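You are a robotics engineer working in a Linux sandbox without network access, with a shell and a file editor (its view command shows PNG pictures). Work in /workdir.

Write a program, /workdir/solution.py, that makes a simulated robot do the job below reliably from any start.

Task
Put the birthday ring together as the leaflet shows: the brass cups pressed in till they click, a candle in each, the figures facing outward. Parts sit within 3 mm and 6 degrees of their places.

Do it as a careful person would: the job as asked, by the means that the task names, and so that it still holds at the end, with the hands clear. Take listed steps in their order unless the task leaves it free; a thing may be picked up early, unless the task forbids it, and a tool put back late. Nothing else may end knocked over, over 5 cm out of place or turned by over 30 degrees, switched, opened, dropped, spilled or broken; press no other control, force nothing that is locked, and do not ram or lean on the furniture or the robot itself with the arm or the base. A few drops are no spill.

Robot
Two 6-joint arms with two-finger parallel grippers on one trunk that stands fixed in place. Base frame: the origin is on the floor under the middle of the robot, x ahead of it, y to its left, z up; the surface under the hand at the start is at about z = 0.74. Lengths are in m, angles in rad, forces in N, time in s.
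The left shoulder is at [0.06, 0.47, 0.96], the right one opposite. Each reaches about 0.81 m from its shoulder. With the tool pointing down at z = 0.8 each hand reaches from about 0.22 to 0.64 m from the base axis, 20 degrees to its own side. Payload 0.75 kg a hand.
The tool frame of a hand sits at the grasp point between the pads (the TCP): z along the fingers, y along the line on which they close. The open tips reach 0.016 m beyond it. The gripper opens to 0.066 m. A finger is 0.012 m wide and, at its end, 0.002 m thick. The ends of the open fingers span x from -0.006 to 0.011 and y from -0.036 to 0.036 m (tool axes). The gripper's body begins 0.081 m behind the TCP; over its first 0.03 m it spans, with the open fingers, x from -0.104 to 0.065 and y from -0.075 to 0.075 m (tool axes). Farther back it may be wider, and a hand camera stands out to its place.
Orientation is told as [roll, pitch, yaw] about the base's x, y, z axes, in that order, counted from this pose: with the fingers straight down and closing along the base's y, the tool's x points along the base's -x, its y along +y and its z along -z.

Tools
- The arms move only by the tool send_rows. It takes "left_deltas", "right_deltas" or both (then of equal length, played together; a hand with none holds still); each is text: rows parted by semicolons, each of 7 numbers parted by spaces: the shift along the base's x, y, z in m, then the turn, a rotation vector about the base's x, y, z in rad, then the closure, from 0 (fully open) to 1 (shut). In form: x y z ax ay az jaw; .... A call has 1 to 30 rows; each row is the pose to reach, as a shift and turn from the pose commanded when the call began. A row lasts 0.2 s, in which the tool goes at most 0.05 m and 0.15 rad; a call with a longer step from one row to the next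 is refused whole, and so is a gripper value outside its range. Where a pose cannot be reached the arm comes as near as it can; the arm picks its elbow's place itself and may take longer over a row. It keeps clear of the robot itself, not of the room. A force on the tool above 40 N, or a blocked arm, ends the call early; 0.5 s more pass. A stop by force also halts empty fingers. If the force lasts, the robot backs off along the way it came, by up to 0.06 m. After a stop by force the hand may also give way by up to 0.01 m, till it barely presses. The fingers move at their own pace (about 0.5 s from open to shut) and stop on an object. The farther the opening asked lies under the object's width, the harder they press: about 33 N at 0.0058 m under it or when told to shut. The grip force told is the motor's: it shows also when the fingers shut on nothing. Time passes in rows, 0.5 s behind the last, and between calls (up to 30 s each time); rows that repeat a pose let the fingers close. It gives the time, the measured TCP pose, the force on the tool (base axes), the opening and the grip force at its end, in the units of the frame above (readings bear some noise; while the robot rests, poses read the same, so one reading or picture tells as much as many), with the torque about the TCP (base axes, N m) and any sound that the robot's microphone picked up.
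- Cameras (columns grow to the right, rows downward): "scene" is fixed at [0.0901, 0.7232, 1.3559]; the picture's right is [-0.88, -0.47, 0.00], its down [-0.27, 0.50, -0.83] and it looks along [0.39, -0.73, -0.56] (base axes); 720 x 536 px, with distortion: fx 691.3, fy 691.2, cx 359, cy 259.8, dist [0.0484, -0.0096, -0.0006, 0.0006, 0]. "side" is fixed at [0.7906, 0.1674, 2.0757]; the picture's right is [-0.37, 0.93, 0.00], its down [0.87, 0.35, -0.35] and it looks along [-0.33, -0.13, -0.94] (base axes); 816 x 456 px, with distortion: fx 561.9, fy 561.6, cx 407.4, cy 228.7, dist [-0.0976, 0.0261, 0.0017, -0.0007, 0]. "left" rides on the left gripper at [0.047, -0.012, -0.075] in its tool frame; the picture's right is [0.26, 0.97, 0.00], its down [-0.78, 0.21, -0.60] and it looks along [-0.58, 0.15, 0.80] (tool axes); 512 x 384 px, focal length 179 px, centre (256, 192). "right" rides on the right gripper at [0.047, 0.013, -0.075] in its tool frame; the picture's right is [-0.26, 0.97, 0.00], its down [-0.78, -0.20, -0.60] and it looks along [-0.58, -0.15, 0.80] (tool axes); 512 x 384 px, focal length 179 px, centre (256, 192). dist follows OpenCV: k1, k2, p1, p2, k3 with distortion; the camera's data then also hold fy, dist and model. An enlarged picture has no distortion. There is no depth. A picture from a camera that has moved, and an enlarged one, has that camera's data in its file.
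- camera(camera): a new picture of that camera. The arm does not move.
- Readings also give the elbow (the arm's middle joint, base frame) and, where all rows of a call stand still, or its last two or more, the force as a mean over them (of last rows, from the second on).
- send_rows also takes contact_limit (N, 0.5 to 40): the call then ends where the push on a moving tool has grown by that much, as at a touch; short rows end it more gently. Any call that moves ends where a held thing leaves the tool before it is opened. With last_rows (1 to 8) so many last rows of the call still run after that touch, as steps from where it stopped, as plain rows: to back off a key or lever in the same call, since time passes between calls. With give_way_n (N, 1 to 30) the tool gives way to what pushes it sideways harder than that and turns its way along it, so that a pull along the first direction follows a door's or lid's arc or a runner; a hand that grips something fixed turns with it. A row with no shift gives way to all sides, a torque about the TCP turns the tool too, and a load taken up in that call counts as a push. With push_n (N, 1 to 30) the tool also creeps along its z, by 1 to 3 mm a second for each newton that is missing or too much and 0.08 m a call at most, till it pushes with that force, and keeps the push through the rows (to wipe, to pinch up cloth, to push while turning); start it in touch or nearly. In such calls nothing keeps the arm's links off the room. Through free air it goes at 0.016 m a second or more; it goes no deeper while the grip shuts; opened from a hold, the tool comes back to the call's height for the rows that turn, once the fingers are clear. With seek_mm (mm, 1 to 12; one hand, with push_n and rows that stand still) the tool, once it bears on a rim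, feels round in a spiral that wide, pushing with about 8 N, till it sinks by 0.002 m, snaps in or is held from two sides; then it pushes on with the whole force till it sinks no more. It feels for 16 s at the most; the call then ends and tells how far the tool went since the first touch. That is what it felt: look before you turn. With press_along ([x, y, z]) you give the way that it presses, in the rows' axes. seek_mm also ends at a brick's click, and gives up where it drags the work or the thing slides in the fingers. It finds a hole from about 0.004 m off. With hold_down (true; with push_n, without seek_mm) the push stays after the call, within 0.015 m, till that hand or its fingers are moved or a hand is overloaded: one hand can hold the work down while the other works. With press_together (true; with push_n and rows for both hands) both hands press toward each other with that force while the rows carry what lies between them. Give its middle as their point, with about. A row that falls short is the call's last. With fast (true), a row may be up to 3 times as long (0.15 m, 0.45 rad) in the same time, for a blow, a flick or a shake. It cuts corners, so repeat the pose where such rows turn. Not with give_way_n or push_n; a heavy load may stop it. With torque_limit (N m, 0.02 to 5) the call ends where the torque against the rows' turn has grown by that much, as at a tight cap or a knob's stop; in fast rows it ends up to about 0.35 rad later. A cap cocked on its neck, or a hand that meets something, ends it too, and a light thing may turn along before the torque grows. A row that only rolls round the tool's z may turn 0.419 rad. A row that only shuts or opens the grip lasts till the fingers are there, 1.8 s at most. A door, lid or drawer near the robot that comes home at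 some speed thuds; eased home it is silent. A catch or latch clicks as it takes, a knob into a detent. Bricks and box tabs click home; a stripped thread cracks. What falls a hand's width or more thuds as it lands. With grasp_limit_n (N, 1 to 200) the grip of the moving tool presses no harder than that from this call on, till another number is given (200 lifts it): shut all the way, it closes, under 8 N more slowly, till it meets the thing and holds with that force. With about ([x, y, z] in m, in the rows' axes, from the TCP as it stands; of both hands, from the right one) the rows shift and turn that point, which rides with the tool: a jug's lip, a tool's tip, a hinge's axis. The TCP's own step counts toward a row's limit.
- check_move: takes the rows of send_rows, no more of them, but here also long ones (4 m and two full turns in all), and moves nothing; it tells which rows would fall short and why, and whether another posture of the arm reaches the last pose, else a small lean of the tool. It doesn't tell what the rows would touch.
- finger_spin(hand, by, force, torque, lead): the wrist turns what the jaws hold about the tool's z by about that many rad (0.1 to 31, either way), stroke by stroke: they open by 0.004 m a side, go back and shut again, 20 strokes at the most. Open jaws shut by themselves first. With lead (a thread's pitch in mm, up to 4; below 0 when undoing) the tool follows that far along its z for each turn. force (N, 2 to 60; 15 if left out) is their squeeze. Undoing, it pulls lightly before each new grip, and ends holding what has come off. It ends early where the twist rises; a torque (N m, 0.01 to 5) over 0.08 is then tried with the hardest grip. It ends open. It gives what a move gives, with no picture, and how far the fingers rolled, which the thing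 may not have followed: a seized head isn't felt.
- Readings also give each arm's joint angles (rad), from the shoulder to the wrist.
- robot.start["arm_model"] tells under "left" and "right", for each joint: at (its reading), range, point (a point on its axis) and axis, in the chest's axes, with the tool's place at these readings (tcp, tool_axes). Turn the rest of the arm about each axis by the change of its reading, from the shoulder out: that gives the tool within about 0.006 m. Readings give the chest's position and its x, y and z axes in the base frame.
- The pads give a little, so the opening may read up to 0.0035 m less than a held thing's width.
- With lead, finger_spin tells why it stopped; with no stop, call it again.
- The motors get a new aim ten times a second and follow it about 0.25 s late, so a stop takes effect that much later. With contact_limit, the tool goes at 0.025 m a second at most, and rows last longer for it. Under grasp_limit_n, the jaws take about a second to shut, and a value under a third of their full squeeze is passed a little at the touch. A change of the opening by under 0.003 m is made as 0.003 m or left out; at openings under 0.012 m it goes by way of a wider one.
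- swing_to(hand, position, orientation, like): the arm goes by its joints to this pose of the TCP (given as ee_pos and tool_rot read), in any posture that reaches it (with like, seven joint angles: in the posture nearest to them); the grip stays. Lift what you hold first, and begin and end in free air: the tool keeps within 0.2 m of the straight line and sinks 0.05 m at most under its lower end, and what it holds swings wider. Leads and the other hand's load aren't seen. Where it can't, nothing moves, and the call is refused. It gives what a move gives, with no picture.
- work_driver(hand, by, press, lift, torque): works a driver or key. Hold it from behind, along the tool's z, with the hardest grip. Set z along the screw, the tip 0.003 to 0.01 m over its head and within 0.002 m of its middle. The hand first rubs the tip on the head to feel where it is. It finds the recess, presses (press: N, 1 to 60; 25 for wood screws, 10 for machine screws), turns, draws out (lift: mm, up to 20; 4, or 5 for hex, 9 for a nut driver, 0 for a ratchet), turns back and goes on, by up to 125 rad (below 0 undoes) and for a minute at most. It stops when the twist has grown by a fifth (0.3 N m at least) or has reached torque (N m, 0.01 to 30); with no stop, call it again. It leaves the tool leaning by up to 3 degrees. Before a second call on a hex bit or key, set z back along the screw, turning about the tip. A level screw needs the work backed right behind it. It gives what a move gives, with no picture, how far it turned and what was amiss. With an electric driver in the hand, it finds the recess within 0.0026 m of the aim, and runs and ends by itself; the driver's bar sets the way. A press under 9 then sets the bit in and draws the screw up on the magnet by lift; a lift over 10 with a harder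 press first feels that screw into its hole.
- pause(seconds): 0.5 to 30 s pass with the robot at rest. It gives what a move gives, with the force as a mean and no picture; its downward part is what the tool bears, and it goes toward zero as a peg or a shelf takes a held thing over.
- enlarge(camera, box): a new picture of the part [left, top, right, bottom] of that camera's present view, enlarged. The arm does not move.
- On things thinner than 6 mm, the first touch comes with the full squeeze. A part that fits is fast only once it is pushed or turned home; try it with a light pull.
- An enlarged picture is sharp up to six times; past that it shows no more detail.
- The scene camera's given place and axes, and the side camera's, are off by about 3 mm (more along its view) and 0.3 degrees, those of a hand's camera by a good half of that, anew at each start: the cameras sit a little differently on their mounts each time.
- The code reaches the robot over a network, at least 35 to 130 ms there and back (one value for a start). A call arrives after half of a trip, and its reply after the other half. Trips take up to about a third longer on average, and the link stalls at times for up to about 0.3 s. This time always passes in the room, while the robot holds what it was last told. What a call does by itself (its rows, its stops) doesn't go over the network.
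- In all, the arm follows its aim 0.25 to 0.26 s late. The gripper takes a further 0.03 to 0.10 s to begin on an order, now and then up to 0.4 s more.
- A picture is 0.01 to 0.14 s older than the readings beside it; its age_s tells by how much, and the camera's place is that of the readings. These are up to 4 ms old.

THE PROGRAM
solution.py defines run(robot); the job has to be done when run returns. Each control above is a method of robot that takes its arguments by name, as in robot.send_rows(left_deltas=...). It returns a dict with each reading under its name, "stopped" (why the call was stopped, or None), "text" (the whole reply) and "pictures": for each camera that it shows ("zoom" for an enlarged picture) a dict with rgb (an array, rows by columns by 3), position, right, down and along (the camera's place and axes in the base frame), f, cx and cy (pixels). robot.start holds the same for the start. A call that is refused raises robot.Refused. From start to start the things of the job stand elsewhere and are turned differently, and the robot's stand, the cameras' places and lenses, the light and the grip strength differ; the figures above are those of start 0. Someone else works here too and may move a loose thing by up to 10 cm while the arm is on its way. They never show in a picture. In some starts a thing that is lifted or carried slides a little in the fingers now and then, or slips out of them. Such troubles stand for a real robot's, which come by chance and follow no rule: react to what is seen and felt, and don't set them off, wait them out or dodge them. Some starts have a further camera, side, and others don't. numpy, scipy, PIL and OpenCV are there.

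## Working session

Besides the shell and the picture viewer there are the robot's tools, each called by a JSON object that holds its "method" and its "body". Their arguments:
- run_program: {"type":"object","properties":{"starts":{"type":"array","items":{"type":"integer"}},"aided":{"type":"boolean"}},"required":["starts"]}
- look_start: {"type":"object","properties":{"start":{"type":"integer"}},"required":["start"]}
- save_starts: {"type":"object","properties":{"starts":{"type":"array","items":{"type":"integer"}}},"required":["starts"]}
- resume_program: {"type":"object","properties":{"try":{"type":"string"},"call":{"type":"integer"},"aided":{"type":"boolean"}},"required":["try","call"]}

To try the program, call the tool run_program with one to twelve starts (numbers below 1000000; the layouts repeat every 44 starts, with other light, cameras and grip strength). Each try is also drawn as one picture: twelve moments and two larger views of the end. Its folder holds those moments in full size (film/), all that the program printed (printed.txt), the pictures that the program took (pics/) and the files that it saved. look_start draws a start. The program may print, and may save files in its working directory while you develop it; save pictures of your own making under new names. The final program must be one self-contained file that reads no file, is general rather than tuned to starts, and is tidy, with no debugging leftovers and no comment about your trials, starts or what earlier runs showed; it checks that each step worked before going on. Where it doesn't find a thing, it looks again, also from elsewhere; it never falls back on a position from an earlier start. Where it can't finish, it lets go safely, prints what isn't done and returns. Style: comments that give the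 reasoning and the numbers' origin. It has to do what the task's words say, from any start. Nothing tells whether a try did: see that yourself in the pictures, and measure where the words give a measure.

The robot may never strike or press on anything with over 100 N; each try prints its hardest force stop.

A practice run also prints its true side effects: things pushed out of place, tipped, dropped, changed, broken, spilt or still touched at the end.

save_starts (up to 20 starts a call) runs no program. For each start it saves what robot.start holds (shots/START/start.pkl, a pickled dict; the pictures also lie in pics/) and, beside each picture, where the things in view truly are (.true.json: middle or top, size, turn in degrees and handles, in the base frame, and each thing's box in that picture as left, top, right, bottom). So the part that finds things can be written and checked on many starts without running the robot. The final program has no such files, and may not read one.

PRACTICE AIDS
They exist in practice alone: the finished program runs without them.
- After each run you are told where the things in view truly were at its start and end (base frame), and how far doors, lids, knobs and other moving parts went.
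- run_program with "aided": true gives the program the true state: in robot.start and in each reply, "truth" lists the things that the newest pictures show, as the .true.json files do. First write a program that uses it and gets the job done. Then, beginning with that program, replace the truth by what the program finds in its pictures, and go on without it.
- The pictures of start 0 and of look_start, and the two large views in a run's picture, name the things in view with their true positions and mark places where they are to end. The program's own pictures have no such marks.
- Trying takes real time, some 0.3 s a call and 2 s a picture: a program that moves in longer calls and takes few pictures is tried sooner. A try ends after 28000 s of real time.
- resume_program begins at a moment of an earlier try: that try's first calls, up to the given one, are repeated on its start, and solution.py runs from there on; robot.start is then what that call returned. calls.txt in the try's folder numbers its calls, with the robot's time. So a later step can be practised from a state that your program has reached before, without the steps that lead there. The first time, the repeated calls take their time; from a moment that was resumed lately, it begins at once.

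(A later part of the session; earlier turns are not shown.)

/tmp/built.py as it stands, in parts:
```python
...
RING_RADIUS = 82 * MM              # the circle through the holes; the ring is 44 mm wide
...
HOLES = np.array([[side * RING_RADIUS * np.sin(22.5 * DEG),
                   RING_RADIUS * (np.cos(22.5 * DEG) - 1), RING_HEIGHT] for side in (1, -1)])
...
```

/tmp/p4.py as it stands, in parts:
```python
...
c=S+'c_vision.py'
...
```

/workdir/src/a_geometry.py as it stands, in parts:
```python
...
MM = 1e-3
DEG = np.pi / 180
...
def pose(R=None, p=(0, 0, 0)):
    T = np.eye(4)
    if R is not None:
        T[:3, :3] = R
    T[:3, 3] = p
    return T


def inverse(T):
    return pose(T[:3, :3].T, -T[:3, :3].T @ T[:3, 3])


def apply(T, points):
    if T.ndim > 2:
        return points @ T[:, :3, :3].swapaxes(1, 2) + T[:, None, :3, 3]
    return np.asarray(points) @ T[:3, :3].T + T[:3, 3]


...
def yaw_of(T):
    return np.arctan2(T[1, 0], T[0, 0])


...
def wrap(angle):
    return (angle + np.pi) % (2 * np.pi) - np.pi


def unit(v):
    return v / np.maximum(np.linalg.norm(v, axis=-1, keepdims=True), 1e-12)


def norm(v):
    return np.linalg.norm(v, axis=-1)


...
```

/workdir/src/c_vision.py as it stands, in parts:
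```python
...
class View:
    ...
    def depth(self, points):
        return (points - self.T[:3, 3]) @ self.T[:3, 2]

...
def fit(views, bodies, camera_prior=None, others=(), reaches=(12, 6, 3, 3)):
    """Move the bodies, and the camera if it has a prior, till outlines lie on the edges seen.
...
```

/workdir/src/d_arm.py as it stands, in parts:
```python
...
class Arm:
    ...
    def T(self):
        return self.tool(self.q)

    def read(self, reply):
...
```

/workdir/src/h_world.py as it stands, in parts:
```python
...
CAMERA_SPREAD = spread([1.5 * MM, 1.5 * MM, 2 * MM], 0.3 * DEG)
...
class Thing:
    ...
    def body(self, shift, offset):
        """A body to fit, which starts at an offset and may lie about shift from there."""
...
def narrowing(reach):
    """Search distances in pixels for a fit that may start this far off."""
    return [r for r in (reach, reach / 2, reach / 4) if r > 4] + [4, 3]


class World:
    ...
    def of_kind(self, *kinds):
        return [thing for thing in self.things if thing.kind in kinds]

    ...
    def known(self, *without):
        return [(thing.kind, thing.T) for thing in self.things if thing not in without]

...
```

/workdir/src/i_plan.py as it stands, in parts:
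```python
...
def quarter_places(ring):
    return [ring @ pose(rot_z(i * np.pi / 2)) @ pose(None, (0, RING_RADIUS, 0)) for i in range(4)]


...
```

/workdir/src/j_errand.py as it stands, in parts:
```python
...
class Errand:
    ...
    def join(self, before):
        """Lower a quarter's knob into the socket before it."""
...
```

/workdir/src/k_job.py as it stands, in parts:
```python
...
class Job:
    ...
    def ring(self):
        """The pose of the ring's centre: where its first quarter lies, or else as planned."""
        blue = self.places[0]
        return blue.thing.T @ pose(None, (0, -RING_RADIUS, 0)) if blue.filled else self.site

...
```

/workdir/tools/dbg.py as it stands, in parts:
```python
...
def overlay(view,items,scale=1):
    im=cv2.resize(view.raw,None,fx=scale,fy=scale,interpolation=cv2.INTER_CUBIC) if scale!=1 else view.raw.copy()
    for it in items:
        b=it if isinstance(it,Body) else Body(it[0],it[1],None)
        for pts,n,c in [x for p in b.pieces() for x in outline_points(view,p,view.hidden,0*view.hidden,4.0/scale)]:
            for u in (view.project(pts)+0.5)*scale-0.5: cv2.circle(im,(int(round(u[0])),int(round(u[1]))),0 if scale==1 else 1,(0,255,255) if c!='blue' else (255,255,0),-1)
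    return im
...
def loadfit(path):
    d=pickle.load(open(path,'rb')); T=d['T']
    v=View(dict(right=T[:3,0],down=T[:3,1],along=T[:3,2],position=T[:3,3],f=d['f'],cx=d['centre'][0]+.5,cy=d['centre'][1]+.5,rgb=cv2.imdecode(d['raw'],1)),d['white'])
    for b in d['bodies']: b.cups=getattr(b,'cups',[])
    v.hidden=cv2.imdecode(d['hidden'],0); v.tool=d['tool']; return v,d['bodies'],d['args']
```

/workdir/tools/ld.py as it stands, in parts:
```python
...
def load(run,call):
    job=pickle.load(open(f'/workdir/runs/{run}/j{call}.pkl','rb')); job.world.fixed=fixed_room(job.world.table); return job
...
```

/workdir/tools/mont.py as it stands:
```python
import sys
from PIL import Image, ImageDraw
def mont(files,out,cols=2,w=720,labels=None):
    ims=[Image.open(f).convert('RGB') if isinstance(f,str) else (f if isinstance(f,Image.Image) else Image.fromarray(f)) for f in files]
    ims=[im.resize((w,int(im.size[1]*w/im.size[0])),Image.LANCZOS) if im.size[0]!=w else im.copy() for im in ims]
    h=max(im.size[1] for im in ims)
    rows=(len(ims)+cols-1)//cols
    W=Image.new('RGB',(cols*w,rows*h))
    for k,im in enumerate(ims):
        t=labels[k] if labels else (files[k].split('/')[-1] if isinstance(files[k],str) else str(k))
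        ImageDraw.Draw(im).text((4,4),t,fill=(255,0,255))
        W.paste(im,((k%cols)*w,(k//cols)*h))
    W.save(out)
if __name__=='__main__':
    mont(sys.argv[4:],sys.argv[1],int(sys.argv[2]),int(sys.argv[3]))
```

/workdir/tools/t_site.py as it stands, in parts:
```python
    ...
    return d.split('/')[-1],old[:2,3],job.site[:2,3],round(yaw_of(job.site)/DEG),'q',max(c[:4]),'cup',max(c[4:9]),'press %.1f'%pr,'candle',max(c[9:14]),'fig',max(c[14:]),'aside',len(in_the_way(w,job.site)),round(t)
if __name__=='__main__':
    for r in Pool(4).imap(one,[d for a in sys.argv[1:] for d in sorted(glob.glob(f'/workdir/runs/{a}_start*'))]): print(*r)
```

```bash
cd /workdir && cat src/c_vision.py; cat tools/dev.py tools/auto.py tools/stub.sh
```

```text
from b_shapes import *


# ---------------------------------------------------------------- pictures

# Hue and strength of each colour in the plane (log R/G, log B/G), with the table as white:
# hue, half width of the hue (degrees), and the strengths between which it is that colour.
# Yellow lies at -78 degrees, but turns to -95 where bright light burns out its red.
COLOURS = {"blue": (134, 22, 0.20, 9), "green": (-138, 25, 0.20, 9), "yellow": (-84, 18, 0.36, 9),
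           "red": (-2, 14, 0.36, 9), "brass": (-73, 15, 0.40, 9), "orange": (-48, 13, 0.48, 9),
           "pink": (17, 20, 0.20, 0.62), "purple": (63, 20, 0.22, 9), "wax": (-72, 11, 0.14, 0.42),
           "wood": (-58, 22, 0.16, 0.70)}


def chroma(rgb):
    level = np.log(rgb + 8.0)      # the 8 keeps the grain of dark pixels from counting as colour
    return level[..., 0] - level[..., 1], level[..., 2] - level[..., 1]


def likeness(rgb, colour):
    """How much white-balanced pixels look like a colour, from 0 to 1."""
    hue, width, weakest, strongest = COLOURS[colour]
    a, b = chroma(rgb)
    strength = np.hypot(a, b)
    off = np.abs(wrap(np.arctan2(b, a) - hue * DEG)) / (width * DEG)
    return (np.clip(2.0 - 1.5 * off, 0, 1) * np.clip((strength / weakest - 0.7) / 0.6, 0, 1)
            * np.clip((1.15 - strength / strongest) / 0.3, 0, 1))


class View:
    """A picture with its camera; T takes camera axes (right, down, along) to the base frame."""

    def __init__(self, picture, white):
        self.T = pose(np.c_[picture["right"], picture["down"], picture["along"]], picture["position"])
        u, _, vt = np.linalg.svd(self.T[:3, :3])
        self.T[:3, :3] = u @ vt
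        self.f = picture["f"]
        self.centre = np.array([picture["cx"], picture["cy"]]) - 0.5
        self.raw = np.asarray(picture["rgb"])
        self.size = np.array(self.raw.shape[1::-1])
        self.hidden = np.zeros(self.raw.shape[:2], np.uint8)
        self.balance(white)

    def balance(self, white):
        # Burnt-out pixels have lost the light's colour cast, so they are left as they are.
        rgb = cv2.GaussianBlur(self.raw.astype(np.float32), (0, 0), 0.6)
        burnt = np.clip((rgb.min(2, keepdims=True) - 205) / 45, 0, 1)
        self.rgb = (rgb / (white + burnt * (1 - white))).astype(np.float32)
        self.maps = {}

    def likeness(self, colour):
        if colour not in self.maps:
            self.maps[colour] = (255 * likeness(self.rgb, colour)).astype(np.uint8)
        return self.maps[colour].astype(np.float32) / 255

    def project(self, points):
        local = (points - self.T[:3, 3]) @ self.T[:3, :3]
        return local[..., :2] / np.maximum(local[..., 2:], 0.003) * self.f + self.centre

    def depth(self, points):
        return (points - self.T[:3, 3]) @ self.T[:3, 2]

    def ray(self, pixels):
        d = (np.asarray(pixels, float) - self.centre) / self.f
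        return np.concatenate([d, np.ones_like(d[..., :1])], -1) @ self.T[:3, :3].T

    def on_plane(self, pixels, z):
        d = self.ray(pixels)
        return self.T[:3, 3] + d * ((z - self.T[2, 3]) / np.minimum(d[..., 2:], -1e-3))

    def inside(self, pixels, border=0):
        return ((pixels >= border) & (pixels <= self.size - 1 - border)).all(-1)

    def sample(self, pixels, image=None):
        """The picture's values on a two-dimensional array of pixels."""
        return cv2.remap(self.rgb if image is None else image, pixels.astype(np.float32), None,
                         cv2.INTER_LINEAR, borderMode=cv2.BORDER_REPLICATE)

    def lookup(self, mask, pixels):
        u, v = np.clip(np.rint(pixels), 0, self.size - 1).astype(int).T
        return mask[v, u] > 0

    def draw(self, solids, T):
        """The silhouette of solids at the pose T."""
        mask = np.zeros_like(self.hidden)
        eye = apply(inverse(T), self.T[:3, 3])
        for solid in solids:
            front = solid.facing(eye)
            corners = [solid.rings[i][None] for i in (0, -1) if front[i, 0]]
            for faces in corners + [solid.quads[front[1:-1]]]:
                points = apply(T, faces)
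                points = points[(self.depth(points) > 0.003).all(-1)]
                pixels = np.rint(np.clip(self.project(points), -3000, 3000) * 8).astype(np.int32)
                shown = ((pixels.max(1) > 0) & (pixels.min(1) < 8 * self.size)).all(-1)
                for polygon in pixels[shown]:
                    cv2.fillPoly(mask, [polygon], 1, shift=3)
        return mask


def table_white(rgb):
    """The light's colour cast, taken from the commonest pale colour in a picture."""
    pixels = rgb[::3, ::3].reshape(-1, 3).astype(np.float32)
    pixels = pixels[(pixels.min(1) > 85) & (pixels.max(1) < 245)]
    if len(pixels) < 200:
        return np.ones(3, np.float32)
    a, b = chroma(pixels)
    near = np.hypot(a - 0.04, b + 0.06) < 0.2
    for _ in range(4):
        if near.sum() < 100:
            return np.ones(3, np.float32)
        near = np.hypot(a - np.median(a[near]), b - np.median(b[near])) < 0.05
    return np.median(pixels[near] / pixels[near].mean(1, keepdims=True), 0)


# ---------------------------------------------------------------- fitting shapes to pictures

def spread(shift, tilt, axes=np.eye(3)):
    """Information matrix of a pose from its standard deviations along and about some axes."""
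    blocks = [axes @ np.diag(1.0 / np.square(np.broadcast_to(s, 3))) @ axes.T for s in (shift, tilt)]
    return np.block([[blocks[0], np.zeros((3, 3))], [np.zeros((3, 3)), blocks[1]]])


class Body:
    """A shape whose pose is being fitted, with what was known of that pose before.

    Sunk is the length of its foot that may be hidden in a hole. Cups holds the poses, in a
    quarter's own frame, of the cups that sit in it.
    """

    def __init__(self, kind, T, prior, sunk=-1.0):
        self.kind, self.T, self.before, self.prior, self.sunk = kind, T.copy(), T.copy(), prior, sunk
        self.cups = []
        self.count = self.matched = 0

    def pieces(self):
        return [self] + [Body("cup", self.T @ seat, None, DEPTH["cup"] + 0.5 * MM) for seat in self.cups]

    @property
    def score(self):
        """The share of the outline in view that lies on edges of the right colour."""
        return self.matched / max(self.count, 12)


def outline_points(view, body, cover, low_cover, spacing=4.0):
    """Points on a body's outline: places, outward normals in the picture, and their colours.

    Cover marks the pixels where something hides the body, low_cover where only its foot.
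    """
    solids = SOLIDS[body.kind]
    eye = apply(inverse(body.T), view.T[:3, 3])
    own = view.draw(solids, body.T)
    found = []
    for solid in solids:
        a, b = (apply(body.T, ends) for ends in solid.contour(eye))
        keep = (view.depth(a) > 0.01) & (view.depth(b) > 0.01)
        a, b = a[keep], b[keep]
        along = view.project(b) - view.project(a)
        length = np.minimum(norm(along), 300)
        ends = np.cumsum(length)
        if len(ends) == 0 or ends[-1] < spacing:
            continue
        at = np.arange(spacing / 2, ends[-1], max(spacing, ends[-1] / 400))
        edge = np.searchsorted(ends, at)
        points = b[edge] + (a - b)[edge] * ((ends[edge] - at) / length[edge])[:, None]
        normals = unit(along[edge])[:, ::-1] * [-1, 1]
        keep = (~view.lookup(own, view.project(points) + 2.0 * normals)
                & ((points - body.T[:3, 3]) @ body.T[:3, 2] > body.sunk))
        found.append((points[keep], normals[keep], solid.colour))
    if body.kind in QUARTERS:
        found += [hole_points(view, body.T, hole, spacing) for hole in HOLES]
    if body.kind == "cup" and eye[2] > 0.5 * norm(eye) and view.f / norm(eye) > 2500:
        found = cup_points(view, body.T, *found[0][:2], spacing)
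    result = []
    for points, normals, colour in found:
        pixels = view.project(points)
        keep = (view.inside(pixels, 4) & ~view.lookup(cover, pixels)
                & ~(view.lookup(low_cover, pixels) & (points[:, 2] < TABLE + RING_HEIGHT - 4 * MM)))
        if keep.any():
            result.append((points[keep], normals[keep], colour))
    return result


def hole_points(view, T, hole, spacing):
    """The rim of a hole's dark bore, which on the near side may hide behind the chamfer."""
    eye = apply(inverse(T), view.T[:3, 3]) - hole
    size = view.f * HOLE_RADIUS / norm(eye)
    if eye[2] < 0.3 * norm(eye) or size < 5 or view.depth(apply(T, hole)) < 0.02:
        return np.zeros((0, 3)), np.zeros((0, 2)), "dark"
    out = round_about(size, spacing)
    upper = (out @ eye - HOLE_RADIUS > eye[2])[:, None]
    local = hole + out * HOLE_RADIUS + np.where(upper, out * CHAMFER, -UP * CHAMFER)
    return *circle_points(view, T, local, out), "dark"


def cup_points(view, T, points, normals, spacing):
    """From close above, a cup's wall mirrors what lies round it, so only its edges tell: the rim,
    the mouth of its dark bore, and what shows of the bore's floor, which gives the tilt."""
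    eye = apply(inverse(T), view.T[:3, 3])
    wall = apply(inverse(T), points)[:, 2] < CUP_HEIGHT - 0.5 * MM
    found = [(points[wall], normals[wall], "any")]
    for radius, depth, colour in ((CUP_RIM, 0, "any"), (CUP_MOUTH, 0, "dark"), (CUP_FLOOR, DEPTH["candle"], "any")):
        out = round_about(view.f * radius / norm(eye), spacing)
        local = out * radius + UP * (CUP_HEIGHT - depth)
        at_mouth = local + (eye - local) * depth / (eye[2] - local[0, 2])
        shown = (norm(at_mouth[:, :2]) < CUP_MOUTH - 0.6 * MM) | (depth == 0)
        found.append((*circle_points(view, T, local[shown], out[shown]), colour))
    return found


def round_about(size, spacing):
    """Level directions that are evenly spaced round a circle of this radius in pixels."""
    angle = np.linspace(0, 2 * np.pi, int(np.clip(2 * np.pi * size / spacing, 8, 48)), endpoint=False)
    return np.c_[np.cos(angle), np.sin(angle), 0 * angle]


def circle_points(view, T, local, out):
    points = apply(T, local)
    along = view.project(apply(T, local + 0.1 * MM * cross(UP, out))) - view.project(points)
    return points, unit(along)[:, ::-1] * [-1, 1]


def find_edges(view, pixels, normals, colour, reach):
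    """For each outline point, the distance along its normal to the best edge, and its quality."""
    half = 2
    step = max(reach / 24, 1.0)
    count = int(np.ceil(reach / step))
    t = np.arange(-count - half - 1, count + half + 2) * step
    line = pixels[:, None] + t[None, :, None] * normals[:, None]
    across = (normals[:, ::-1] * [-1, 1])[:, None]
    rgb = (view.sample(line - across) + view.sample(line) + view.sample(line + across)) / 3
    index = np.arange(half + 1, len(t) - half - 1)
    inner, outer = rgb[:, index - half], rgb[:, index + half]
    level = np.log(rgb + 12)
    slope = norm(level[:, index + 1] - level[:, index - 1])
    strength = slope / (slope + 0.12)
    if colour == "any":
        quality = strength ** 2
    elif colour == "dark":
        fits = np.clip((np.log(outer.sum(-1) + 30) - np.log(inner.sum(-1) + 30)) / 0.25, 0, 1)
        quality = strength * fits
    else:
        like = likeness(rgb, colour)
        within = np.maximum(like[:, index - half], like[:, index - half - 1])
        beyond = np.minimum(like[:, index + half], like[:, index + half + 1])
        # Against a background of a like colour only the edge itself tells, so it counts less.
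        quality = strength * within * (1 - 0.7 * beyond)
    best = np.argmax(quality * (1 - 0.35 * (t[index] / (count * step)) ** 2), 1)
    rows = np.arange(len(best))
    # The edge lies where the blend from the inner to the outer colour changes fastest.
    blend = (rgb * unit(outer - inner)[rows, best][:, None]).sum(-1)
    rise = np.maximum(np.diff(blend, axis=1), 0)
    window = index[best][:, None] + np.arange(-half, half)
    weight = rise[rows[:, None], window] ** 2 + 1e-9
    offset = ((t[window] + step / 2) * weight).sum(1) / weight.sum(1)
    return offset, quality[rows, best]


def fit(views, bodies, camera_prior=None, others=(), reaches=(12, 6, 3, 3)):
    """Move the bodies, and the camera if it has a prior, till outlines lie on the edges seen.

    With a camera prior, all views come from one place. The search narrows through reaches (pixels).
    Others are (kind, pose) of things that may stand in front. Returns the information matrix.
    """
    start = views[0].T.copy()
    size = 6 * (len(bodies) + 1)
    for reach in reaches:
        matches = []
        for view in views:
            eye = view.T[:3, 3]
            things = [(piece, body) for body in bodies for piece in body.pieces()]
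            things += [(Body(kind, T, None), None) for kind, T in others]
            things.sort(key=lambda thing: nearness(thing[0], eye))
            cover = view.hidden.copy()
            masks = [view.draw(SOLIDS[piece.kind], piece.T) for piece, _ in things]
            low = [lies_low(piece) for piece, _ in things]
            for i, (piece, body) in enumerate(things):
                if body is not None:
                    low_cover = sum((mask for j, mask in enumerate(masks) if low[i] and low[j] and j != i),
                                    np.zeros_like(cover))
                    for points, normals, colour in outline_points(view, piece, cover, low_cover):
                        pixels = view.project(points)
                        offset, quality = find_edges(view, pixels, normals, colour, reach)
                        matches.append((view, body, apply(inverse(body.T), points), normals,
                                        pixels + offset[:, None] * normals, quality))
                if not low[i]:
                    cover |= cv2.dilate(masks[i], np.ones((5, 5), np.uint8))
        for softness in (0.6, 0.3, 0.15):
            H, g = np.zeros((size, size)), np.zeros(size)
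            H[:6, :6] = np.eye(6) * 1e14 if camera_prior is None else camera_prior
            g[:6] = -H[:6, :6] @ difference(views[0].T, start)
            for i, body in enumerate(bodies):
                k = slice(6 * i + 6, 6 * i + 12)
                H[k, k], g[k] = body.prior, -body.prior @ difference(body.T, body.before)
                body.count = body.matched = 0
            for view, body, local, normals, edges, quality in matches:
                points = apply(body.T, local)
                pixels = view.project(points)
                miss = ((edges - pixels) * normals).sum(1)
                slant = ((pixels - view.centre) * normals).sum(1, keepdims=True)
                push = np.c_[normals * view.f, -slant] @ view.T[:3, :3].T / view.depth(points)[:, None]
                J = np.c_[-push, -cross(points - view.T[:3, 3], push),
                          push, cross(points - body.T[:3, 3], push)]
                # An edge is good to about a pixel, and a shape to 0.2 mm; neighbours err alike.
                grain = np.hypot(0.7, 0.2 * MM * view.f / view.depth(points))
                scale = np.maximum(grain, softness * reach)
                weight = (np.clip((quality - 0.08) / 0.3, 0, 1) / (1 + (miss / scale) ** 2) ** 2
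                          / (2 * scale) ** 2)
                # Glare and rounded edges make a whole outline up to 0.3 mm too wide or narrow,
                # which must not be taken for distance; so what that explains is left out.
                swell = 0.25 * MM * view.f / view.depth(points)
                weighted = J.T * weight
                weighted -= np.outer(weighted @ swell, weight * swell) / (1 + weight @ swell ** 2)
                k = np.r_[0:6, 6 * bodies.index(body) + 6 + np.arange(6)]
                H[np.ix_(k, k)] += weighted @ J
                g[k] += weighted @ miss
                body.count += len(miss)
                body.matched += int(((np.abs(miss) < 2 * grain) & (quality > 0.15)).sum())
            step = np.linalg.solve(H, g)
            if camera_prior is not None:
                camera = nudged(views[0].T, step[:6])
                for view in views:
                    view.T = camera
            for i, body in enumerate(bodies):
                body.T = nudged(body.T, step[6 * i + 6:6 * i + 12])
    return H


def lies_low(body):
    return body.kind in QUARTERS and body.T[2, 3] < TABLE + 4 * MM


def nearness(body, eye):
    """Sorts things from front to back; quarters on the table lie under everything else."""
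    if lies_low(body):
        return 10.0
    return norm(body.T[:2, 3] - eye[:2]) - 5 * max(body.T[2, 3] - TABLE, 0)
# dev harness: logs and overlays round the real modules
import sys,pickle,os,time,traceback; sys.path[:0]=['/workdir/src','/workdir/tools']
import k_job, j_errand, h_world, i_plan, d_arm, c_vision
from k_job import *
from dbg import overlay
np.set_printoptions(precision=1,suppress=True,linewidth=200)
F=open('log.txt','a'); ROBOT=[None]; N=[0]; JOB=[None]
def log(*a): print(*a,file=F,flush=True)
def mm(v): return np.array(v)*1000
class Spy:
    USUAL=('time','left_','right_','chest','stops so far','right joints allow','left joints allow')
    def __init__(s,r): s.r=r; s.n=0; s.t=0
    seen=[]; tcp=[np.zeros(3)]
    def truth(s,r):
        t=r.get('truth') or []
        if isinstance(t,dict): t=t.get('things',[])
        tcp=s.tcp=[np.array(r[h+'_ee_pos']) for h in('left','right') if h+'_ee_pos' in r] or s.tcp
        for x in t:
            c=np.array(x['centre']); n=x['name']
            if any(n==m and norm(c-d)<0.006 for m,d in s.seen): continue
            job=JOB[0]; e=job and job.errand
            if e and e.held is not None and min(norm(c-p) for p in tcp)<0.08: continue
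            s.seen.append((n,c))
            if job and job.world.table is not None:
                near=min([norm(apply(th.T,CORES[th.kind].mean(0))[:2]-c[:2]) for th in job.world.things if th.kind in n.split() or (th.kind in QUARTERS and 'quarter' in n)],default=1)
                if near>0.015: log('MOVED',s.n,n,c.round(3).tolist(),'tilt',x.get('tilt'),'from belief %.0f mm'%(near*1000))
    def __getattr__(s,k):
        f=getattr(s.r,k)
        if not callable(f) or k=='Refused': return f
        def g(**kw):
            if s.n>=s.most: raise Enough()
            r=f(**kw); s.n+=1; s.t=r.get('time',s.t)
            s.truth(r)
            if k not in('camera','enlarge'):
                for l in r['text'].split('\n'):
                    if not l.startswith(s.USUAL): log('    >>',s.n,k,l[:200])
            return r
        return g
def shot(view,items,tag=''):
    N[0]+=1; cv2.imwrite(f'o{N[0]:03d}{tag}.jpg',overlay(view,items)[...,::-1]); return N[0]
def save(job,name):
    w=job.world; r=w.arms[0].robot; fx=w.fixed; w.fixed=None; rs=[a.reply for a in w.arms]; e=job.errand; job.errand=None
    for a in w.arms: a.robot=None; a.reply=None
    pickle.dump(job,open(name,'wb')); w.fixed=fx; job.errand=e
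    for a,x in zip(w.arms,rs): a.robot=r; a.reply=x
def restore(robot,path):
    job=pickle.load(open(path,'rb')); w=job.world; w.fixed=fixed_room(w.table)
    for a in w.arms: a.robot=robot; a.read(robot.start)
    return job
def wrap_(cls,name,before=None,after=None):
    f=getattr(cls,name)
    def g(self,*a,**k):
        c=before(self,*a,**k) if before else None
        r=f(self,*a,**k)
        if after: after(self,r,c,*a,**k)
        return r
    setattr(cls,name,g)
LAST=[None]
def fit_(views,bodies,*a,**k):
    if LAST[0]==(id(views[0]),ROBOT[0].n,tuple(b.kind for b in bodies)):
        H=c_vision.fit(views,bodies,*a,**k); sc=min(b.score for b in bodies)
        if sc>LAST[1]+.05: LAST[1]=sc; log('     refit',f'o{shot(views[0],bodies,bodies[-1].kind)}',*[f'{b.kind} {b.score:.2f}/{b.count} {mm(difference(b.T,T))}' for b,T in zip(bodies,LAST[2])])
        return H
    T0=[b.T.copy() for b in bodies]; v=views[0]
    rec=pickle.dumps(dict(raw=cv2.imencode('.jpg',v.raw,[1,96])[1],hidden=cv2.imencode('.png',v.hidden)[1],T=v.T,f=v.f,centre=v.centre,white=v.arm.white,bodies=bodies,args=a,tool=v.tool,arm=v.arm.name))
    H=c_vision.fit(views,bodies,*a,**k)
    LAST[:]=[(id(v),ROBOT[0].n,tuple(b.kind for b in bodies)) if bodies[0].kind!='five' or a[0] is not None or not a[1] else None,min(b.score for b in bodies),T0]
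    n=shot(views[0],bodies,bodies[-1].kind); open(f'v{n:03d}.pkl','wb').write(rec)
    log('   fit',f'o{n}',*[f'{b.kind} {b.score:.2f}/{b.count} {mm(difference(b.T,T))}' for b,T in zip(bodies,T0)]); return H
h_world.fit=j_errand.fit=k_job.fit=fit_
def things(w): return '; '.join(f"{t.kind} {t.T[0,3]:.3f},{t.T[1,3]:.3f}"+(f" y{yaw_of(t.T)/DEG:.0f}" if t.kind not in('cup','candle') else '')+(' LYING' if t.T[2,2]<.9 else '') for t in w.things if not t.seated)
_find=h_world.find
def find_(views,kind,*a,**k):
    r=_find(views,kind,*a,**k); log('   find',kind,len(views),*[f"[{b.colour_score*100:.0f} {b.score*100:.0f} {b.T[0,3]:.3f},{b.T[1,3]:.3f}{' L'*int(b.T[2,2]<.9)}]" for b in r[:COUNTS[kind]+1]]); return r
h_world.find=find_
def step0(job,place):
    n=ROBOT[0].n; save(job,f'j{n}.pkl'); log(f'STEP call {n} t {ROBOT[0].t:.0f}',place,'ring',mm(job.ring[:2,3]),round(yaw_of(job.ring)/DEG))
wrap_(Job,'step',step0)
wrap_(World,'survey',None,lambda w,*a:log('SURVEY',things(w)))
wrap_(World,'find_again',lambda w,t:log('FIND AGAIN',t,'call',ROBOT[0].n))
wrap_(Errand,'approach',lambda e:log('  pick',e.kind,e.arm.name,'lean',e.grip.lean,'w',mm(e.grip.width),'final',e.move.final,'SKEW %.0f'%(e.move.skew/DEG)*bool(e.move.skew),mm(e.move.start[:2,3]),'->',mm(e.move.end[:2,3]),'elbow %.2f %.2f'%tuple(e.arm.joints(T@e.grip.T)[2] for T in (e.move.start,e.move.end)),'LYING'*int(e.move.start[2,2]<.9)),lambda e,r,c:r or log('  replan'))
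wrap_(Errand,'pick',None,lambda e,r,c:log('  picked w',mm(e.arm.width).round(1),'held off',mm(difference(e.held,inverse(e.grip.T)))))
def dip1(a,r,c,T,p,span=0,h=0): d=difference(a.T@pose(None,p),T@pose(None,p)); log('   dip',ROBOT[0].n-c,'calls',mm(d),'F',a.reply[a.name+'_ft_force'])
wrap_(Arm,'dip',lambda *a:ROBOT[0].n,dip1)
wrap_(Arm,'sink',lambda a,d:(ROBOT[0].n,a.T),lambda a,r,c,d:log('   sink',ROBOT[0].n-c[0],'calls, to seat',round((d-.004)*1000,1),'went',mm(difference(a.T,c[1])),'F',a.reply[a.name+'_ft_force']))
wrap_(Arm,'press',lambda a,p,f:a.T@pose(None,p),lambda a,r,c,p,f:log('   press',f,'clicked',a.clicked,mm(difference(a.T@pose(None,p),c))))
wrap_(Errand,'give_up',lambda e:log('GIVE UP holds',e.holds(),'w',mm(e.arm.width)))
wrap_(Place,'misfit',None,lambda p,r,c,*a:log('  misfit',p,'%.1f mm %.1f deg'%(r[0]*1000,r[1]/DEG)))
wrap_(Job,'look_over',lambda j:(save(j,f'j{ROBOT[0].n}.pkl'),log('LOOK OVER call',ROBOT[0].n)))
P=open('plays.txt','a')
def play1(a,r,c,aims): print(ROBOT[0].n,a.name[0],sys._getframe(2).f_code.co_name,len(aims),'q',mm(a.q).round().astype(int),'aim-q',mm(a.aim-a.q).round().astype(int),'tcp',mm(a.T[:3,3]),'F',a.reply[a.name+'_ft_force'],'w',mm(a.width),file=P,flush=True)
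wrap_(Arm,'play',None,play1)
wrap_(Arm,'dip',lambda a,T,p,span=0,h=0:print('DIP to q',mm(a.joints(T)).round().astype(int),'tcp',mm(T[:3,3]),file=P))
def swing1(a,r,c,q):
    if c[1] and np.abs(a.q-c[0]).max()>0.021: log('   DRIFT',ROBOT[0].n,a.name,mm(a.q-c[0]))
wrap_(Arm,'swing',lambda a,q:(a.q,q is a.aim),swing1)
import builtins
def print_(*a): log('PRINT',*a); None
k_job.print=print_
class Enough(BaseException): pass
def main(robot,resume=None,call=0,most=10**6):
    robot=ROBOT[0]=Spy(robot); robot.n=call; robot.most=call+most; t0=time.process_time()
    job=JOB[0]=restore(robot,resume) if resume else Job(robot)
    try:
        if not resume: job.prepare()
        job.build()
    except Trouble as t: print_('GIVING UP '+str(t))
    except Enough: return
    except Exception: log(traceback.format_exc()); print('CRASH')
    job.withdraw()
    save(job,'end.pkl'); log('END',robot.n,'t',robot.t,'cpu',round(time.process_time()-t0),[str(p) for p in job.undone()]); print('undone',len(job.undone()))
# resume stub that finds its own state file: the saved job whose arms stand as robot.start says
import sys,glob,re; sys.path[:0]=['/workdir/tools']
import dev, pickle, numpy as np
def main(robot,cases,steps=1):
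    def off(c):
        job=pickle.load(open(f'/workdir/runs/{c[0]}/j{c[1]}.pkl','rb'))
        return sum(dev.norm(a.reading(a.q)[:3,3]-robot.start[a.name+'_ee_pos']) for a in job.world.arms)
    run,call=min(cases,key=off); n=[0]
    def count(job,place):
        n[0]+=1
        if n[0]>steps: raise dev.Enough()
    dev.wrap_(dev.Job,'step',count)
    dev.log('RESUME',run,call); dev.main(robot,f'/workdir/runs/{run}/j{call}.pkl',call)
#!/bin/bash
# stub.sh [RUN CALL [MOST_CALLS]] : dev harness as solution.py
if [ -n "$1" ]; then a=", '/workdir/runs/$1/j$2.pkl', $2"; fi
if [ -n "$3" ]; then a="$a, $3"; fi
printf "import sys; sys.path[:0]=['/workdir/tools']\nimport dev\ndef run(robot): dev.main(robot$a)\n" > /workdir/solution.py
```

```bash
cd /workdir; ls runs | tail -50 | tr '\n' ' '; echo; ls runs/052_start224 | head -20; ls runs/044_start40 | grep -v '^[ov][0-9]' | tr '\n' ' '; tail -30 runs/044_start40/log.txt; cat tools/dbg.py | head -40; df -h /workdir | tail -1
```

```text
042_start24 042_start25 043_start26 043_start27 043_start28 043_start29 043_start30 043_start31 043_start32 043_start33 043_start34 044_start35 044_start36 044_start37 044_start38 044_start39 044_start40 044_start41 044_start42 044_start43 045_start35 046_start36 047_start42 048_start18 049_start42 050_start100 050_start117 050_start119 050_start122 050_start127 050_start133 050_start54 050_start60 050_start68 050_start86 051_start21 051_start60 051_start86 052_start220 052_start222 052_start223 052_start224 052_start225 052_start226 052_start227 052_start228 052_start229 052_start231 052_start233 052_start234 
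calls.txt
film
film.png
pics
printed.txt
solution.py
calls.txt end.pkl film film.png j123.pkl j141.pkl j165.pkl j192.pkl j236.pkl j262.pkl j284.pkl j311.pkl j323.pkl j351.pkl j362.pkl j386.pkl j396.pkl j419.pkl j432.pkl j453.pkl j474.pkl j502.pkl j527.pkl j556.pkl j584.pkl j608.pkl j635.pkl j64.pkl j79.pkl j97.pkl log.txt pics plays.txt printed.txt solution.py   picked w 11.2 held off [  1.   -0.5   0.1   3.7 -14.   -4.8]
   fit o107 red 0.86/111 [-3.1  1.6  0.  -0.   0.1 11.1]
   fit o108 heart 0.99/81 [-0.2 -0.2 -0.1 -1.9  4.1 -1.7]
   dip 9 calls [-0.3  0.2 -2.4  0.4  1.  -1.5] F [-7.7, -10.0, 4.2]
   sink 2 calls, to seat 7.6 went [ 0.6  0.7 -8.3  0.8 -2.1  0.2] F [-4.1, -5.7, 11.7]
   fit o109 red 0.99/100 [-0.7  1.3  0.   0.   0.  -7.3] heart 0.97/106 [ 0.6 -0.4 -0.8 -0.2 -8.7 -2.8]
  misfit a heart in the red quarter 1.9 mm 1.7 deg
LOOK OVER call 635
   fit o110 blue 0.97/97 [ 1.3 -0.4  0.  -0.  -0.1  6.5] green 0.94/116 [ -0.1   0.1  -0.    0.1   0.  -13.7]
  misfit the green quarter 0.5 mm 0.8 deg
   fit o111 green 0.99/150 [  1.8  -0.6   0.    0.1   0.1 -13.9] yellow 0.95/135 [-0.2  0.3 -0.   0.   0.  -3.4]
  misfit the yellow quarter 0.7 mm 0.8 deg
   fit o112 yellow 0.92/153 [ 0.9  0.4 -0.  -0.   0.  -5.6] red 0.91/78 [-1.7  0.9 -0.   0.   0.   4.9]
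  misfit the red quarter 1.2 mm 0.9 deg
   fit o113 blue 0.96/97 [-0.7 -0.5  0.   0.  -0.  -7.3] candle 1.00/25 [-0.8 -0.2 -0.4 -3.9 -7.3  1.4]
  misfit a candle in the blue quarter 0.4 mm 0.9 deg
   fit o114 green 0.99/157 [ 0.4  0.1  0.   0.1 -0.  -3.5] candle 0.95/43 [-0.2  0.  -0.4 -2.3  1.8 -1.8]
  misfit a candle in the green quarter 0.7 mm 0.8 deg
  misfit a candle in the green quarter 0.2 mm 0.9 deg
   fit o115 yellow 0.94/155 [-0.1  0.6 -0.   0.   0.  -1.6] candle 0.89/28 [ 0.2  0.8 -0.  -0.6 -0.9  1.7]
  misfit a candle in the yellow quarter 0.4 mm 0.8 deg
   fit o116 red 0.97/98 [-0.3  0.5  0.  -0.  -0.1  0.7] candle 0.83/10 [-0.4  0.4 -0.  -1.1 -0.3 -0.3]
  misfit a candle in the red quarter 0.1 mm 1.2 deg
   fit o117 yellow 0.94/154 [ 0.   0.1 -0.   0.   0.  -1.1] five 0.96/50 [ 0.5  0.1 -0.3 -3.7 -6.3 -0.4]
  misfit a five in the yellow quarter 0.5 mm 0.9 deg
   fit o118 blue 0.97/95 [-0.8 -0.3  0.   0.  -0.1  4.1] flower 1.00/51 [ -0.   -0.8  -0.9  -4.5 -17.9   6.3]
  misfit a flower in the blue quarter 1.4 mm 1.3 deg
   fit o119 red 0.98/97 [ 0.3  0.4  0.   0.  -0.1 -0.6] heart 1.00/18 [ 0.1  0.3 -0.6 -2.1  3.2 -2.2]
  misfit a heart in the red quarter 0.6 mm 1.2 deg
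END 641 t 999.4 cpu 56 []
import sys; sys.path[:0]=['/workdir/src','/workdir/tools']
from c_vision import *
import pickle,glob,time,json
from mont import mont
np.set_printoptions(precision=2,suppress=True,linewidth=200)
def overlay(view,items,scale=1):
    im=cv2.resize(view.raw,None,fx=scale,fy=scale,interpolation=cv2.INTER_CUBIC) if scale!=1 else view.raw.copy()
    for it in items:
        b=it if isinstance(it,Body) else Body(it[0],it[1],None)
        for pts,n,c in [x for p in b.pieces() for x in outline_points(view,p,view.hidden,0*view.hidden,4.0/scale)]:
            for u in (view.project(pts)+0.5)*scale-0.5: cv2.circle(im,(int(round(u[0])),int(round(u[1]))),0 if scale==1 else 1,(0,255,255) if c!='blue' else (255,255,0),-1)
    return im
def truth_bodies(truth):
    out=[];qi=0
    for t in truth:
        n=t['name'];c=t['centre'];T=flat(c[0],c[1],t['yaw']*DEG)
        if 'quarter' in n: out.append((QUARTERS[qi],T@pose(None,(0,0.0088,0)))); qi+=1
        elif 'cup' in n: out.append(('cup',T))
        elif 'candle' in n: out.append(('candle',shifted(T,UP*0.005)))
        else: out.append((n.split()[0],T))
    return out

def loadfit(path):
    d=pickle.load(open(path,'rb')); T=d['T']
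    v=View(dict(right=T[:3,0],down=T[:3,1],along=T[:3,2],position=T[:3,3],f=d['f'],cx=d['centre'][0]+.5,cy=d['centre'][1]+.5,rgb=cv2.imdecode(d['raw'],1)),d['white'])
    for b in d['bodies']: b.cups=getattr(b,'cups',[])
    v.hidden=cv2.imdecode(d['hidden'],0); v.tool=d['tool']; return v,d['bodies'],d['args']
/dev/vda        252G   14G   69G  17% /
```

View /workdir/runs/052_start224/film.png

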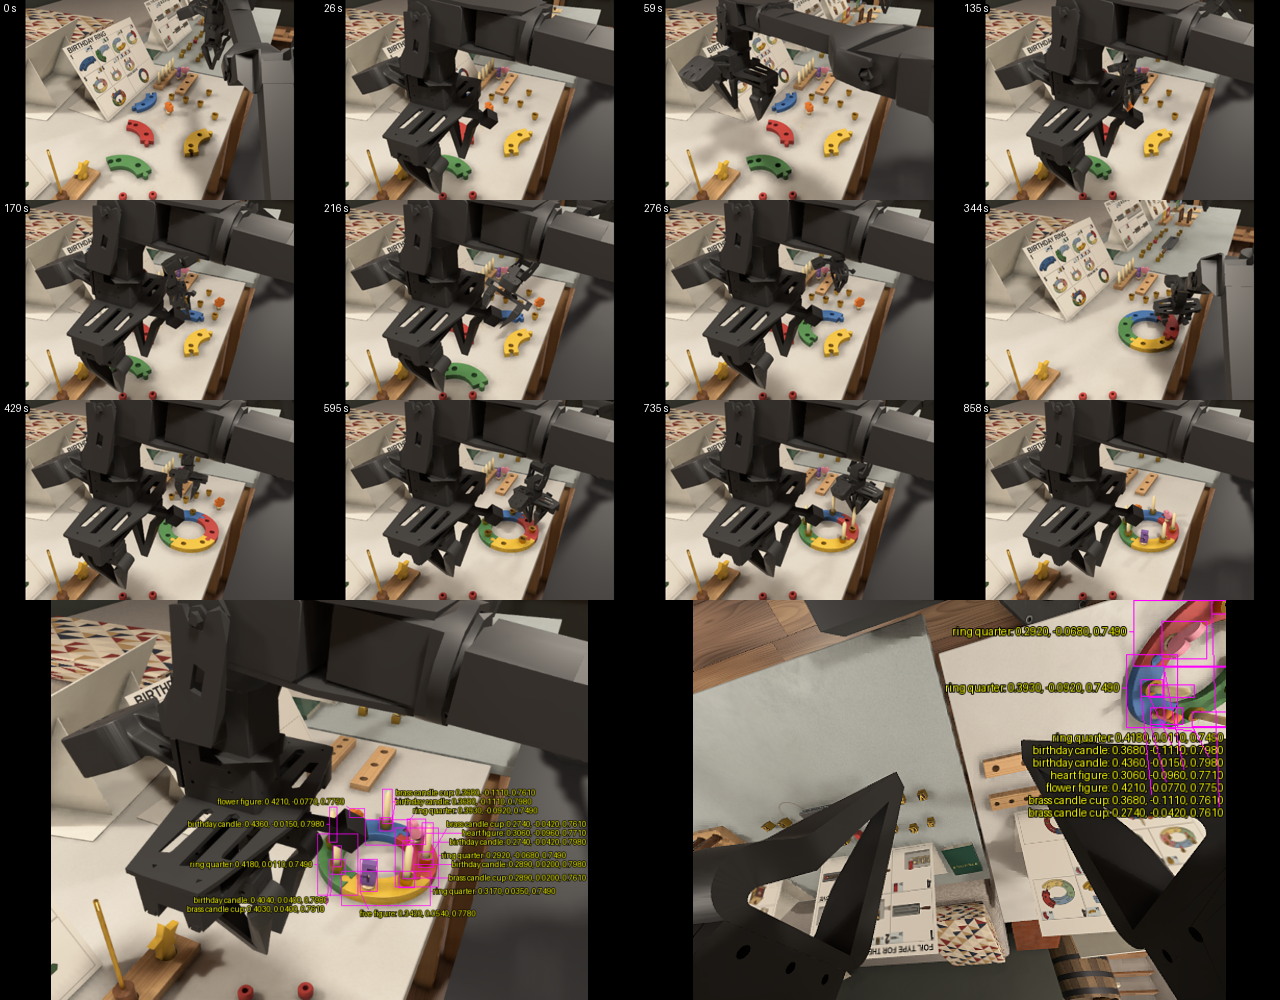

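```bash
cd /workdir && cat > tools/t_round.py <<'EOF'
import sys,re; sys.path[:0]=['/workdir/src','/workdir/tools']
from k_job import *
from dbg import *
def errs(Ts):
    ideal=quarter_places(Ts[0]@pose(None,(0,-RING_RADIUS,0)))
    pts=np.vstack([HOLES,[[0,-0.0088,0]]])
    worst=max(norm(apply(T,pts)-apply(I,pts)).max() for T,I in zip(Ts,ideal))
    sh=(inverse(ideal[2])@Ts[2])
    skew=np.mean([wrap(yaw_of(Ts[(i+1)%4])-yaw_of(Ts[i])-np.pi/2)*(-1)**i for i in range(4)])
    return 'worst %.1f yellow dx %5.1f dy %5.1f yaw %5.2f skew %5.2f'%(worst*1e3,sh[0,3]*1e3,sh[1,3]*1e3,yaw_of(sh)/DEG,skew/DEG)
if __name__=='__main__':
  for run in sys.argv[1:]:
    L=open(f'runs/{run}/log.txt').read(); 
    if 'LOOK OVER' not in L: continue
    ns=[int(x) for x in re.findall(r'fit o(\d+)',L[L.rindex('LOOK OVER'):])]
    job=pickle.load(open(f'runs/{run}/end.pkl','rb')); w=job.world; last=None
    for n in ns:
        v,bs,a=loadfit(f'runs/{run}/v{n:03d}.pkl')
        if last is not None and np.allclose(last,v.T): continue
        last=v.T.copy(); ring=[p.thing for p in job.places[:4]]
        bodies=[t.body(4*MM,np.zeros(3)) for t in ring]
        for b,t in zip(bodies,ring): b.cups=[c.local for c in w.of_kind('cup') if c.base is t]
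        H=fit([v],bodies,CAMERA_SPREAD,w.known(*ring,*w.of_kind('cup')),narrowing(4*MM*v.f/v.depth(ring[0].T[:3,3])))
        C=np.linalg.inv(H); sd=[np.sqrt(C[6*i+11,6*i+11])/DEG for i in range(4)]
        sight=unit(v.T[:3,3]-job.ring[:3,3])
        print(run,n,'slant %2.0f'%(np.arccos(sight[2])/DEG),errs([b.T for b in bodies]),' '.join('%.2f/%d'%(b.score,b.count) for b in bodies),np.round(sd,2))
        cv2.imwrite(f'/tmp/w/r_{run}_{n}.png',overlay(v,bodies)[...,::-1])
EOF
python3 tools/t_round.py $(ls runs | grep -E '^04[234]_')
```

```text
042_start18 136 slant  7 worst 2.6 yellow dx  -2.3 dy   0.9 yaw  0.88 skew -0.30 0.99/142 0.95/171 0.86/118 0.93/91 [0.31 0.32 0.37 0.38]Traceback (most recent call last):
  File "/workdir/tools/t_round.py", line 18, in <module>
    v,bs,a=loadfit(f'runs/{run}/v{n:03d}.pkl')
           ~~~~~~~^^^^^^^^^^^^^^^^^^^^^^^^^^^^
  File "/workdir/tools/dbg.py", line 24, in loadfit
    d=pickle.load(open(path,'rb')); T=d['T']
                  ~~~~^^^^^^^^^^^
FileNotFoundError: [Errno 2] No such file or directory: 'runs/042_start18/v140.pkl'
```

```bash
cd /workdir && sed -i "s/re.findall(r'fit o(/re.findall(r' fit o(/" tools/t_round.py && python3 tools/t_round.py $(ls runs | grep -E '^04[234]_')
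```

```text
042_start18 136 slant  7 worst 2.6 yellow dx  -2.3 dy   0.9 yaw  0.88 skew -0.30 0.99/142 0.95/171 0.86/118 0.93/91 [0.31 0.32 0.37 0.38]
042_start19 113 slant  4 worst 1.2 yellow dx  -0.9 dy  -0.6 yaw  0.16 skew -0.20 0.95/95 0.95/163 0.94/132 0.92/103 [0.34 0.33 0.34 0.39]
042_start19 125 slant 36 worst 2.3 yellow dx  -0.9 dy  -0.4 yaw  0.33 skew  0.50 0.94/70 0.90/205 0.87/99 0.94/62 [0.44 0.3  0.42 0.63]
042_start20 109 slant  5 worst 1.1 yellow dx   0.9 dy  -0.6 yaw -0.00 skew -0.10 0.99/121 0.79/167 0.96/100 0.92/109 [0.34 0.35 0.36 0.36]
042_start21 106 slant 15 worst 1.8 yellow dx   0.8 dy  -0.7 yaw  0.05 skew -1.26 0.99/174 0.95/151 0.85/89 0.87/90 [0.3  0.34 0.46 0.39]
042_start22 110 slant  4 worst 1.3 yellow dx  -1.1 dy   0.0 yaw -0.33 skew  0.52 0.85/143 0.95/100 0.95/110 0.96/139 [0.35 0.37 0.42 0.33]
042_start22 122 slant 36 worst 2.0 yellow dx  -1.9 dy   0.6 yaw  0.03 skew  0.84 0.96/114 0.93/73 0.92/78 0.94/172 [0.39 0.56 0.46 0.31]
042_start23 123 slant 15 worst 3.3 yellow dx  -3.2 dy  -0.2 yaw  1.16 skew  0.54 0.97/179 0.97/170 0.83/82 0.82/93 [0.3  0.31 0.59 0.45]
042_start24 118 slant  5 worst 1.9 yellow dx   1.6 dy  -0.2 yaw -0.34 skew -0.78 0.97/113 0.96/112 0.96/127 0.97/166 [0.36 0.36 0.37 0.31]
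042_start25 104 slant  3 worst 3.5 yellow dx   3.5 dy   0.0 yaw -0.66 skew -1.31 0.93/101 0.97/153 0.93/138 0.84/91 [0.35 0.32 0.34 0.37]
043_start26 121 slant  4 worst 1.6 yellow dx   1.2 dy   0.1 yaw  0.34 skew -0.85 0.99/101 0.95/151 0.96/136 0.93/90 [0.35 0.33 0.34 0.36]
043_start27 126 slant  4 worst 2.2 yellow dx   1.6 dy   0.1 yaw  0.54 skew -1.04 0.98/105 0.97/155 0.93/136 0.92/102 [0.35 0.33 0.34 0.37]
043_start28 112 slant 16 worst 1.9 yellow dx  -1.9 dy   0.0 yaw  0.05 skew  0.22 0.98/215 0.95/127 0.93/94 0.86/140 [0.29 0.38 0.45 0.37]
043_start29 114 slant 16 worst 1.4 yellow dx   0.8 dy   0.7 yaw  0.73 skew -0.83 0.98/205 0.94/138 0.77/74 0.90/115 [0.29 0.36 0.59 0.41]
043_start29 125 slant 36 worst 2.3 yellow dx   1.9 dy   1.2 yaw  0.12 skew -0.73 1.00/64 0.88/121 1.00/166 0.85/65 [0.56 0.36 0.3  0.58]
043_start30 106 slant  4 worst 2.3 yellow dx  -2.1 dy   0.7 yaw  0.66 skew  0.30 0.96/96 0.97/174 0.99/135 0.95/108 [0.34 0.32 0.33 0.37]
043_start30 119 slant 36 worst 3.1 yellow dx  -2.9 dy   1.0 yaw  0.52 skew  0.75 0.94/78 0.91/205 0.80/81 0.90/62 [0.43 0.3  0.44 0.58]
043_start31 109 slant  5 worst 1.4 yellow dx  -1.1 dy   0.7 yaw  0.35 skew  0.24 0.86/108 0.95/174 0.98/121 0.94/111 [0.34 0.33 0.36 0.35]
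043_start31 121 slant 36 worst 3.1 yellow dx  -2.8 dy   0.6 yaw  0.68 skew  0.55 0.96/73 0.90/209 0.83/87 0.94/64 [0.43 0.3  0.43 0.55]
043_start32 106 slant 16 worst 1.1 yellow dx  -1.1 dy   0.2 yaw  0.27 skew  0.29 0.93/80 0.97/99 0.92/158 0.93/208 [0.43 0.41 0.33 0.29]
043_start33 111 slant  5 worst 1.7 yellow dx   0.0 dy   0.6 yaw -0.30 skew  0.61 0.97/104 0.95/162 0.91/156 0.94/101 [0.36 0.33 0.33 0.36]
043_start34 121 slant  6 worst 2.9 yellow dx   2.8 dy   0.5 yaw  0.06 skew -1.48 0.96/101 0.97/159 0.88/152 0.94/104 [0.35 0.33 0.33 0.35]
044_start35 127 slant  3 worst 2.3 yellow dx   2.1 dy  -0.8 yaw -0.23 skew -0.98 0.98/115 0.82/165 0.95/94 0.94/111 [0.34 0.34 0.36 0.35]
044_start36 124 slant 16 worst 2.6 yellow dx   2.5 dy   0.5 yaw -0.60 skew -1.42 0.92/84 0.98/154 0.87/188 0.79/105 [0.44 0.33 0.3  0.42]
044_start37 114 slant  5 worst 2.0 yellow dx   1.9 dy   0.2 yaw  0.04 skew -0.77 0.95/105 0.94/159 0.96/136 0.90/97 [0.35 0.33 0.34 0.36]
044_start38 103 slant 16 worst 1.5 yellow dx  -1.1 dy  -0.5 yaw -0.44 skew  0.71 0.99/215 0.94/124 0.91/88 0.90/131 [0.29 0.38 0.59 0.38]
044_start38 113 slant 36 worst 2.1 yellow dx  -1.8 dy   0.9 yaw -0.07 skew  0.83 0.95/56 0.90/98 0.96/188 0.96/127 [0.66 0.42 0.3  0.35]
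044_start39 118 slant 16 worst 3.3 yellow dx  -3.1 dy   1.1 yaw  0.50 skew  1.00 0.96/112 0.98/206 0.98/127 0.97/70 [0.36 0.29 0.34 0.46]
044_start40 110 slant  6 worst 1.2 yellow dx   1.2 dy   0.3 yaw -0.21 skew -0.56 0.96/96 0.98/146 0.87/150 0.94/95 [0.37 0.33 0.33 0.36]
044_start41 120 slant  5 worst 3.3 yellow dx  -3.1 dy   0.9 yaw  0.86 skew  0.44 0.91/129 0.95/169 0.90/117 0.95/88 [0.32 0.33 0.35 0.39]
044_start42 151 slant  5 worst 3.0 yellow dx  -2.7 dy   1.2 yaw  0.28 skew  1.26 0.93/104 0.87/168 0.96/129 0.91/81 [0.34 0.33 0.33 0.36]
044_start42 162 slant 36 worst 3.3 yellow dx  -2.8 dy   1.5 yaw  0.35 skew  1.08 0.93/69 0.91/205 0.96/109 0.92/62 [0.44 0.29 0.37 0.64]
044_start43 115 slant 16 worst 1.2 yellow dx   0.2 dy   0.3 yaw  0.87 skew -1.16 0.99/201 0.96/140 0.84/68 0.87/113 [0.29 0.36 0.67 0.41]
044_start43 127 slant 36 worst 2.1 yellow dx   1.7 dy   0.8 yaw  0.35 skew -1.06 0.95/60 0.91/105 0.96/186 0.95/127 [0.62 0.42 0.3  0.36]
```

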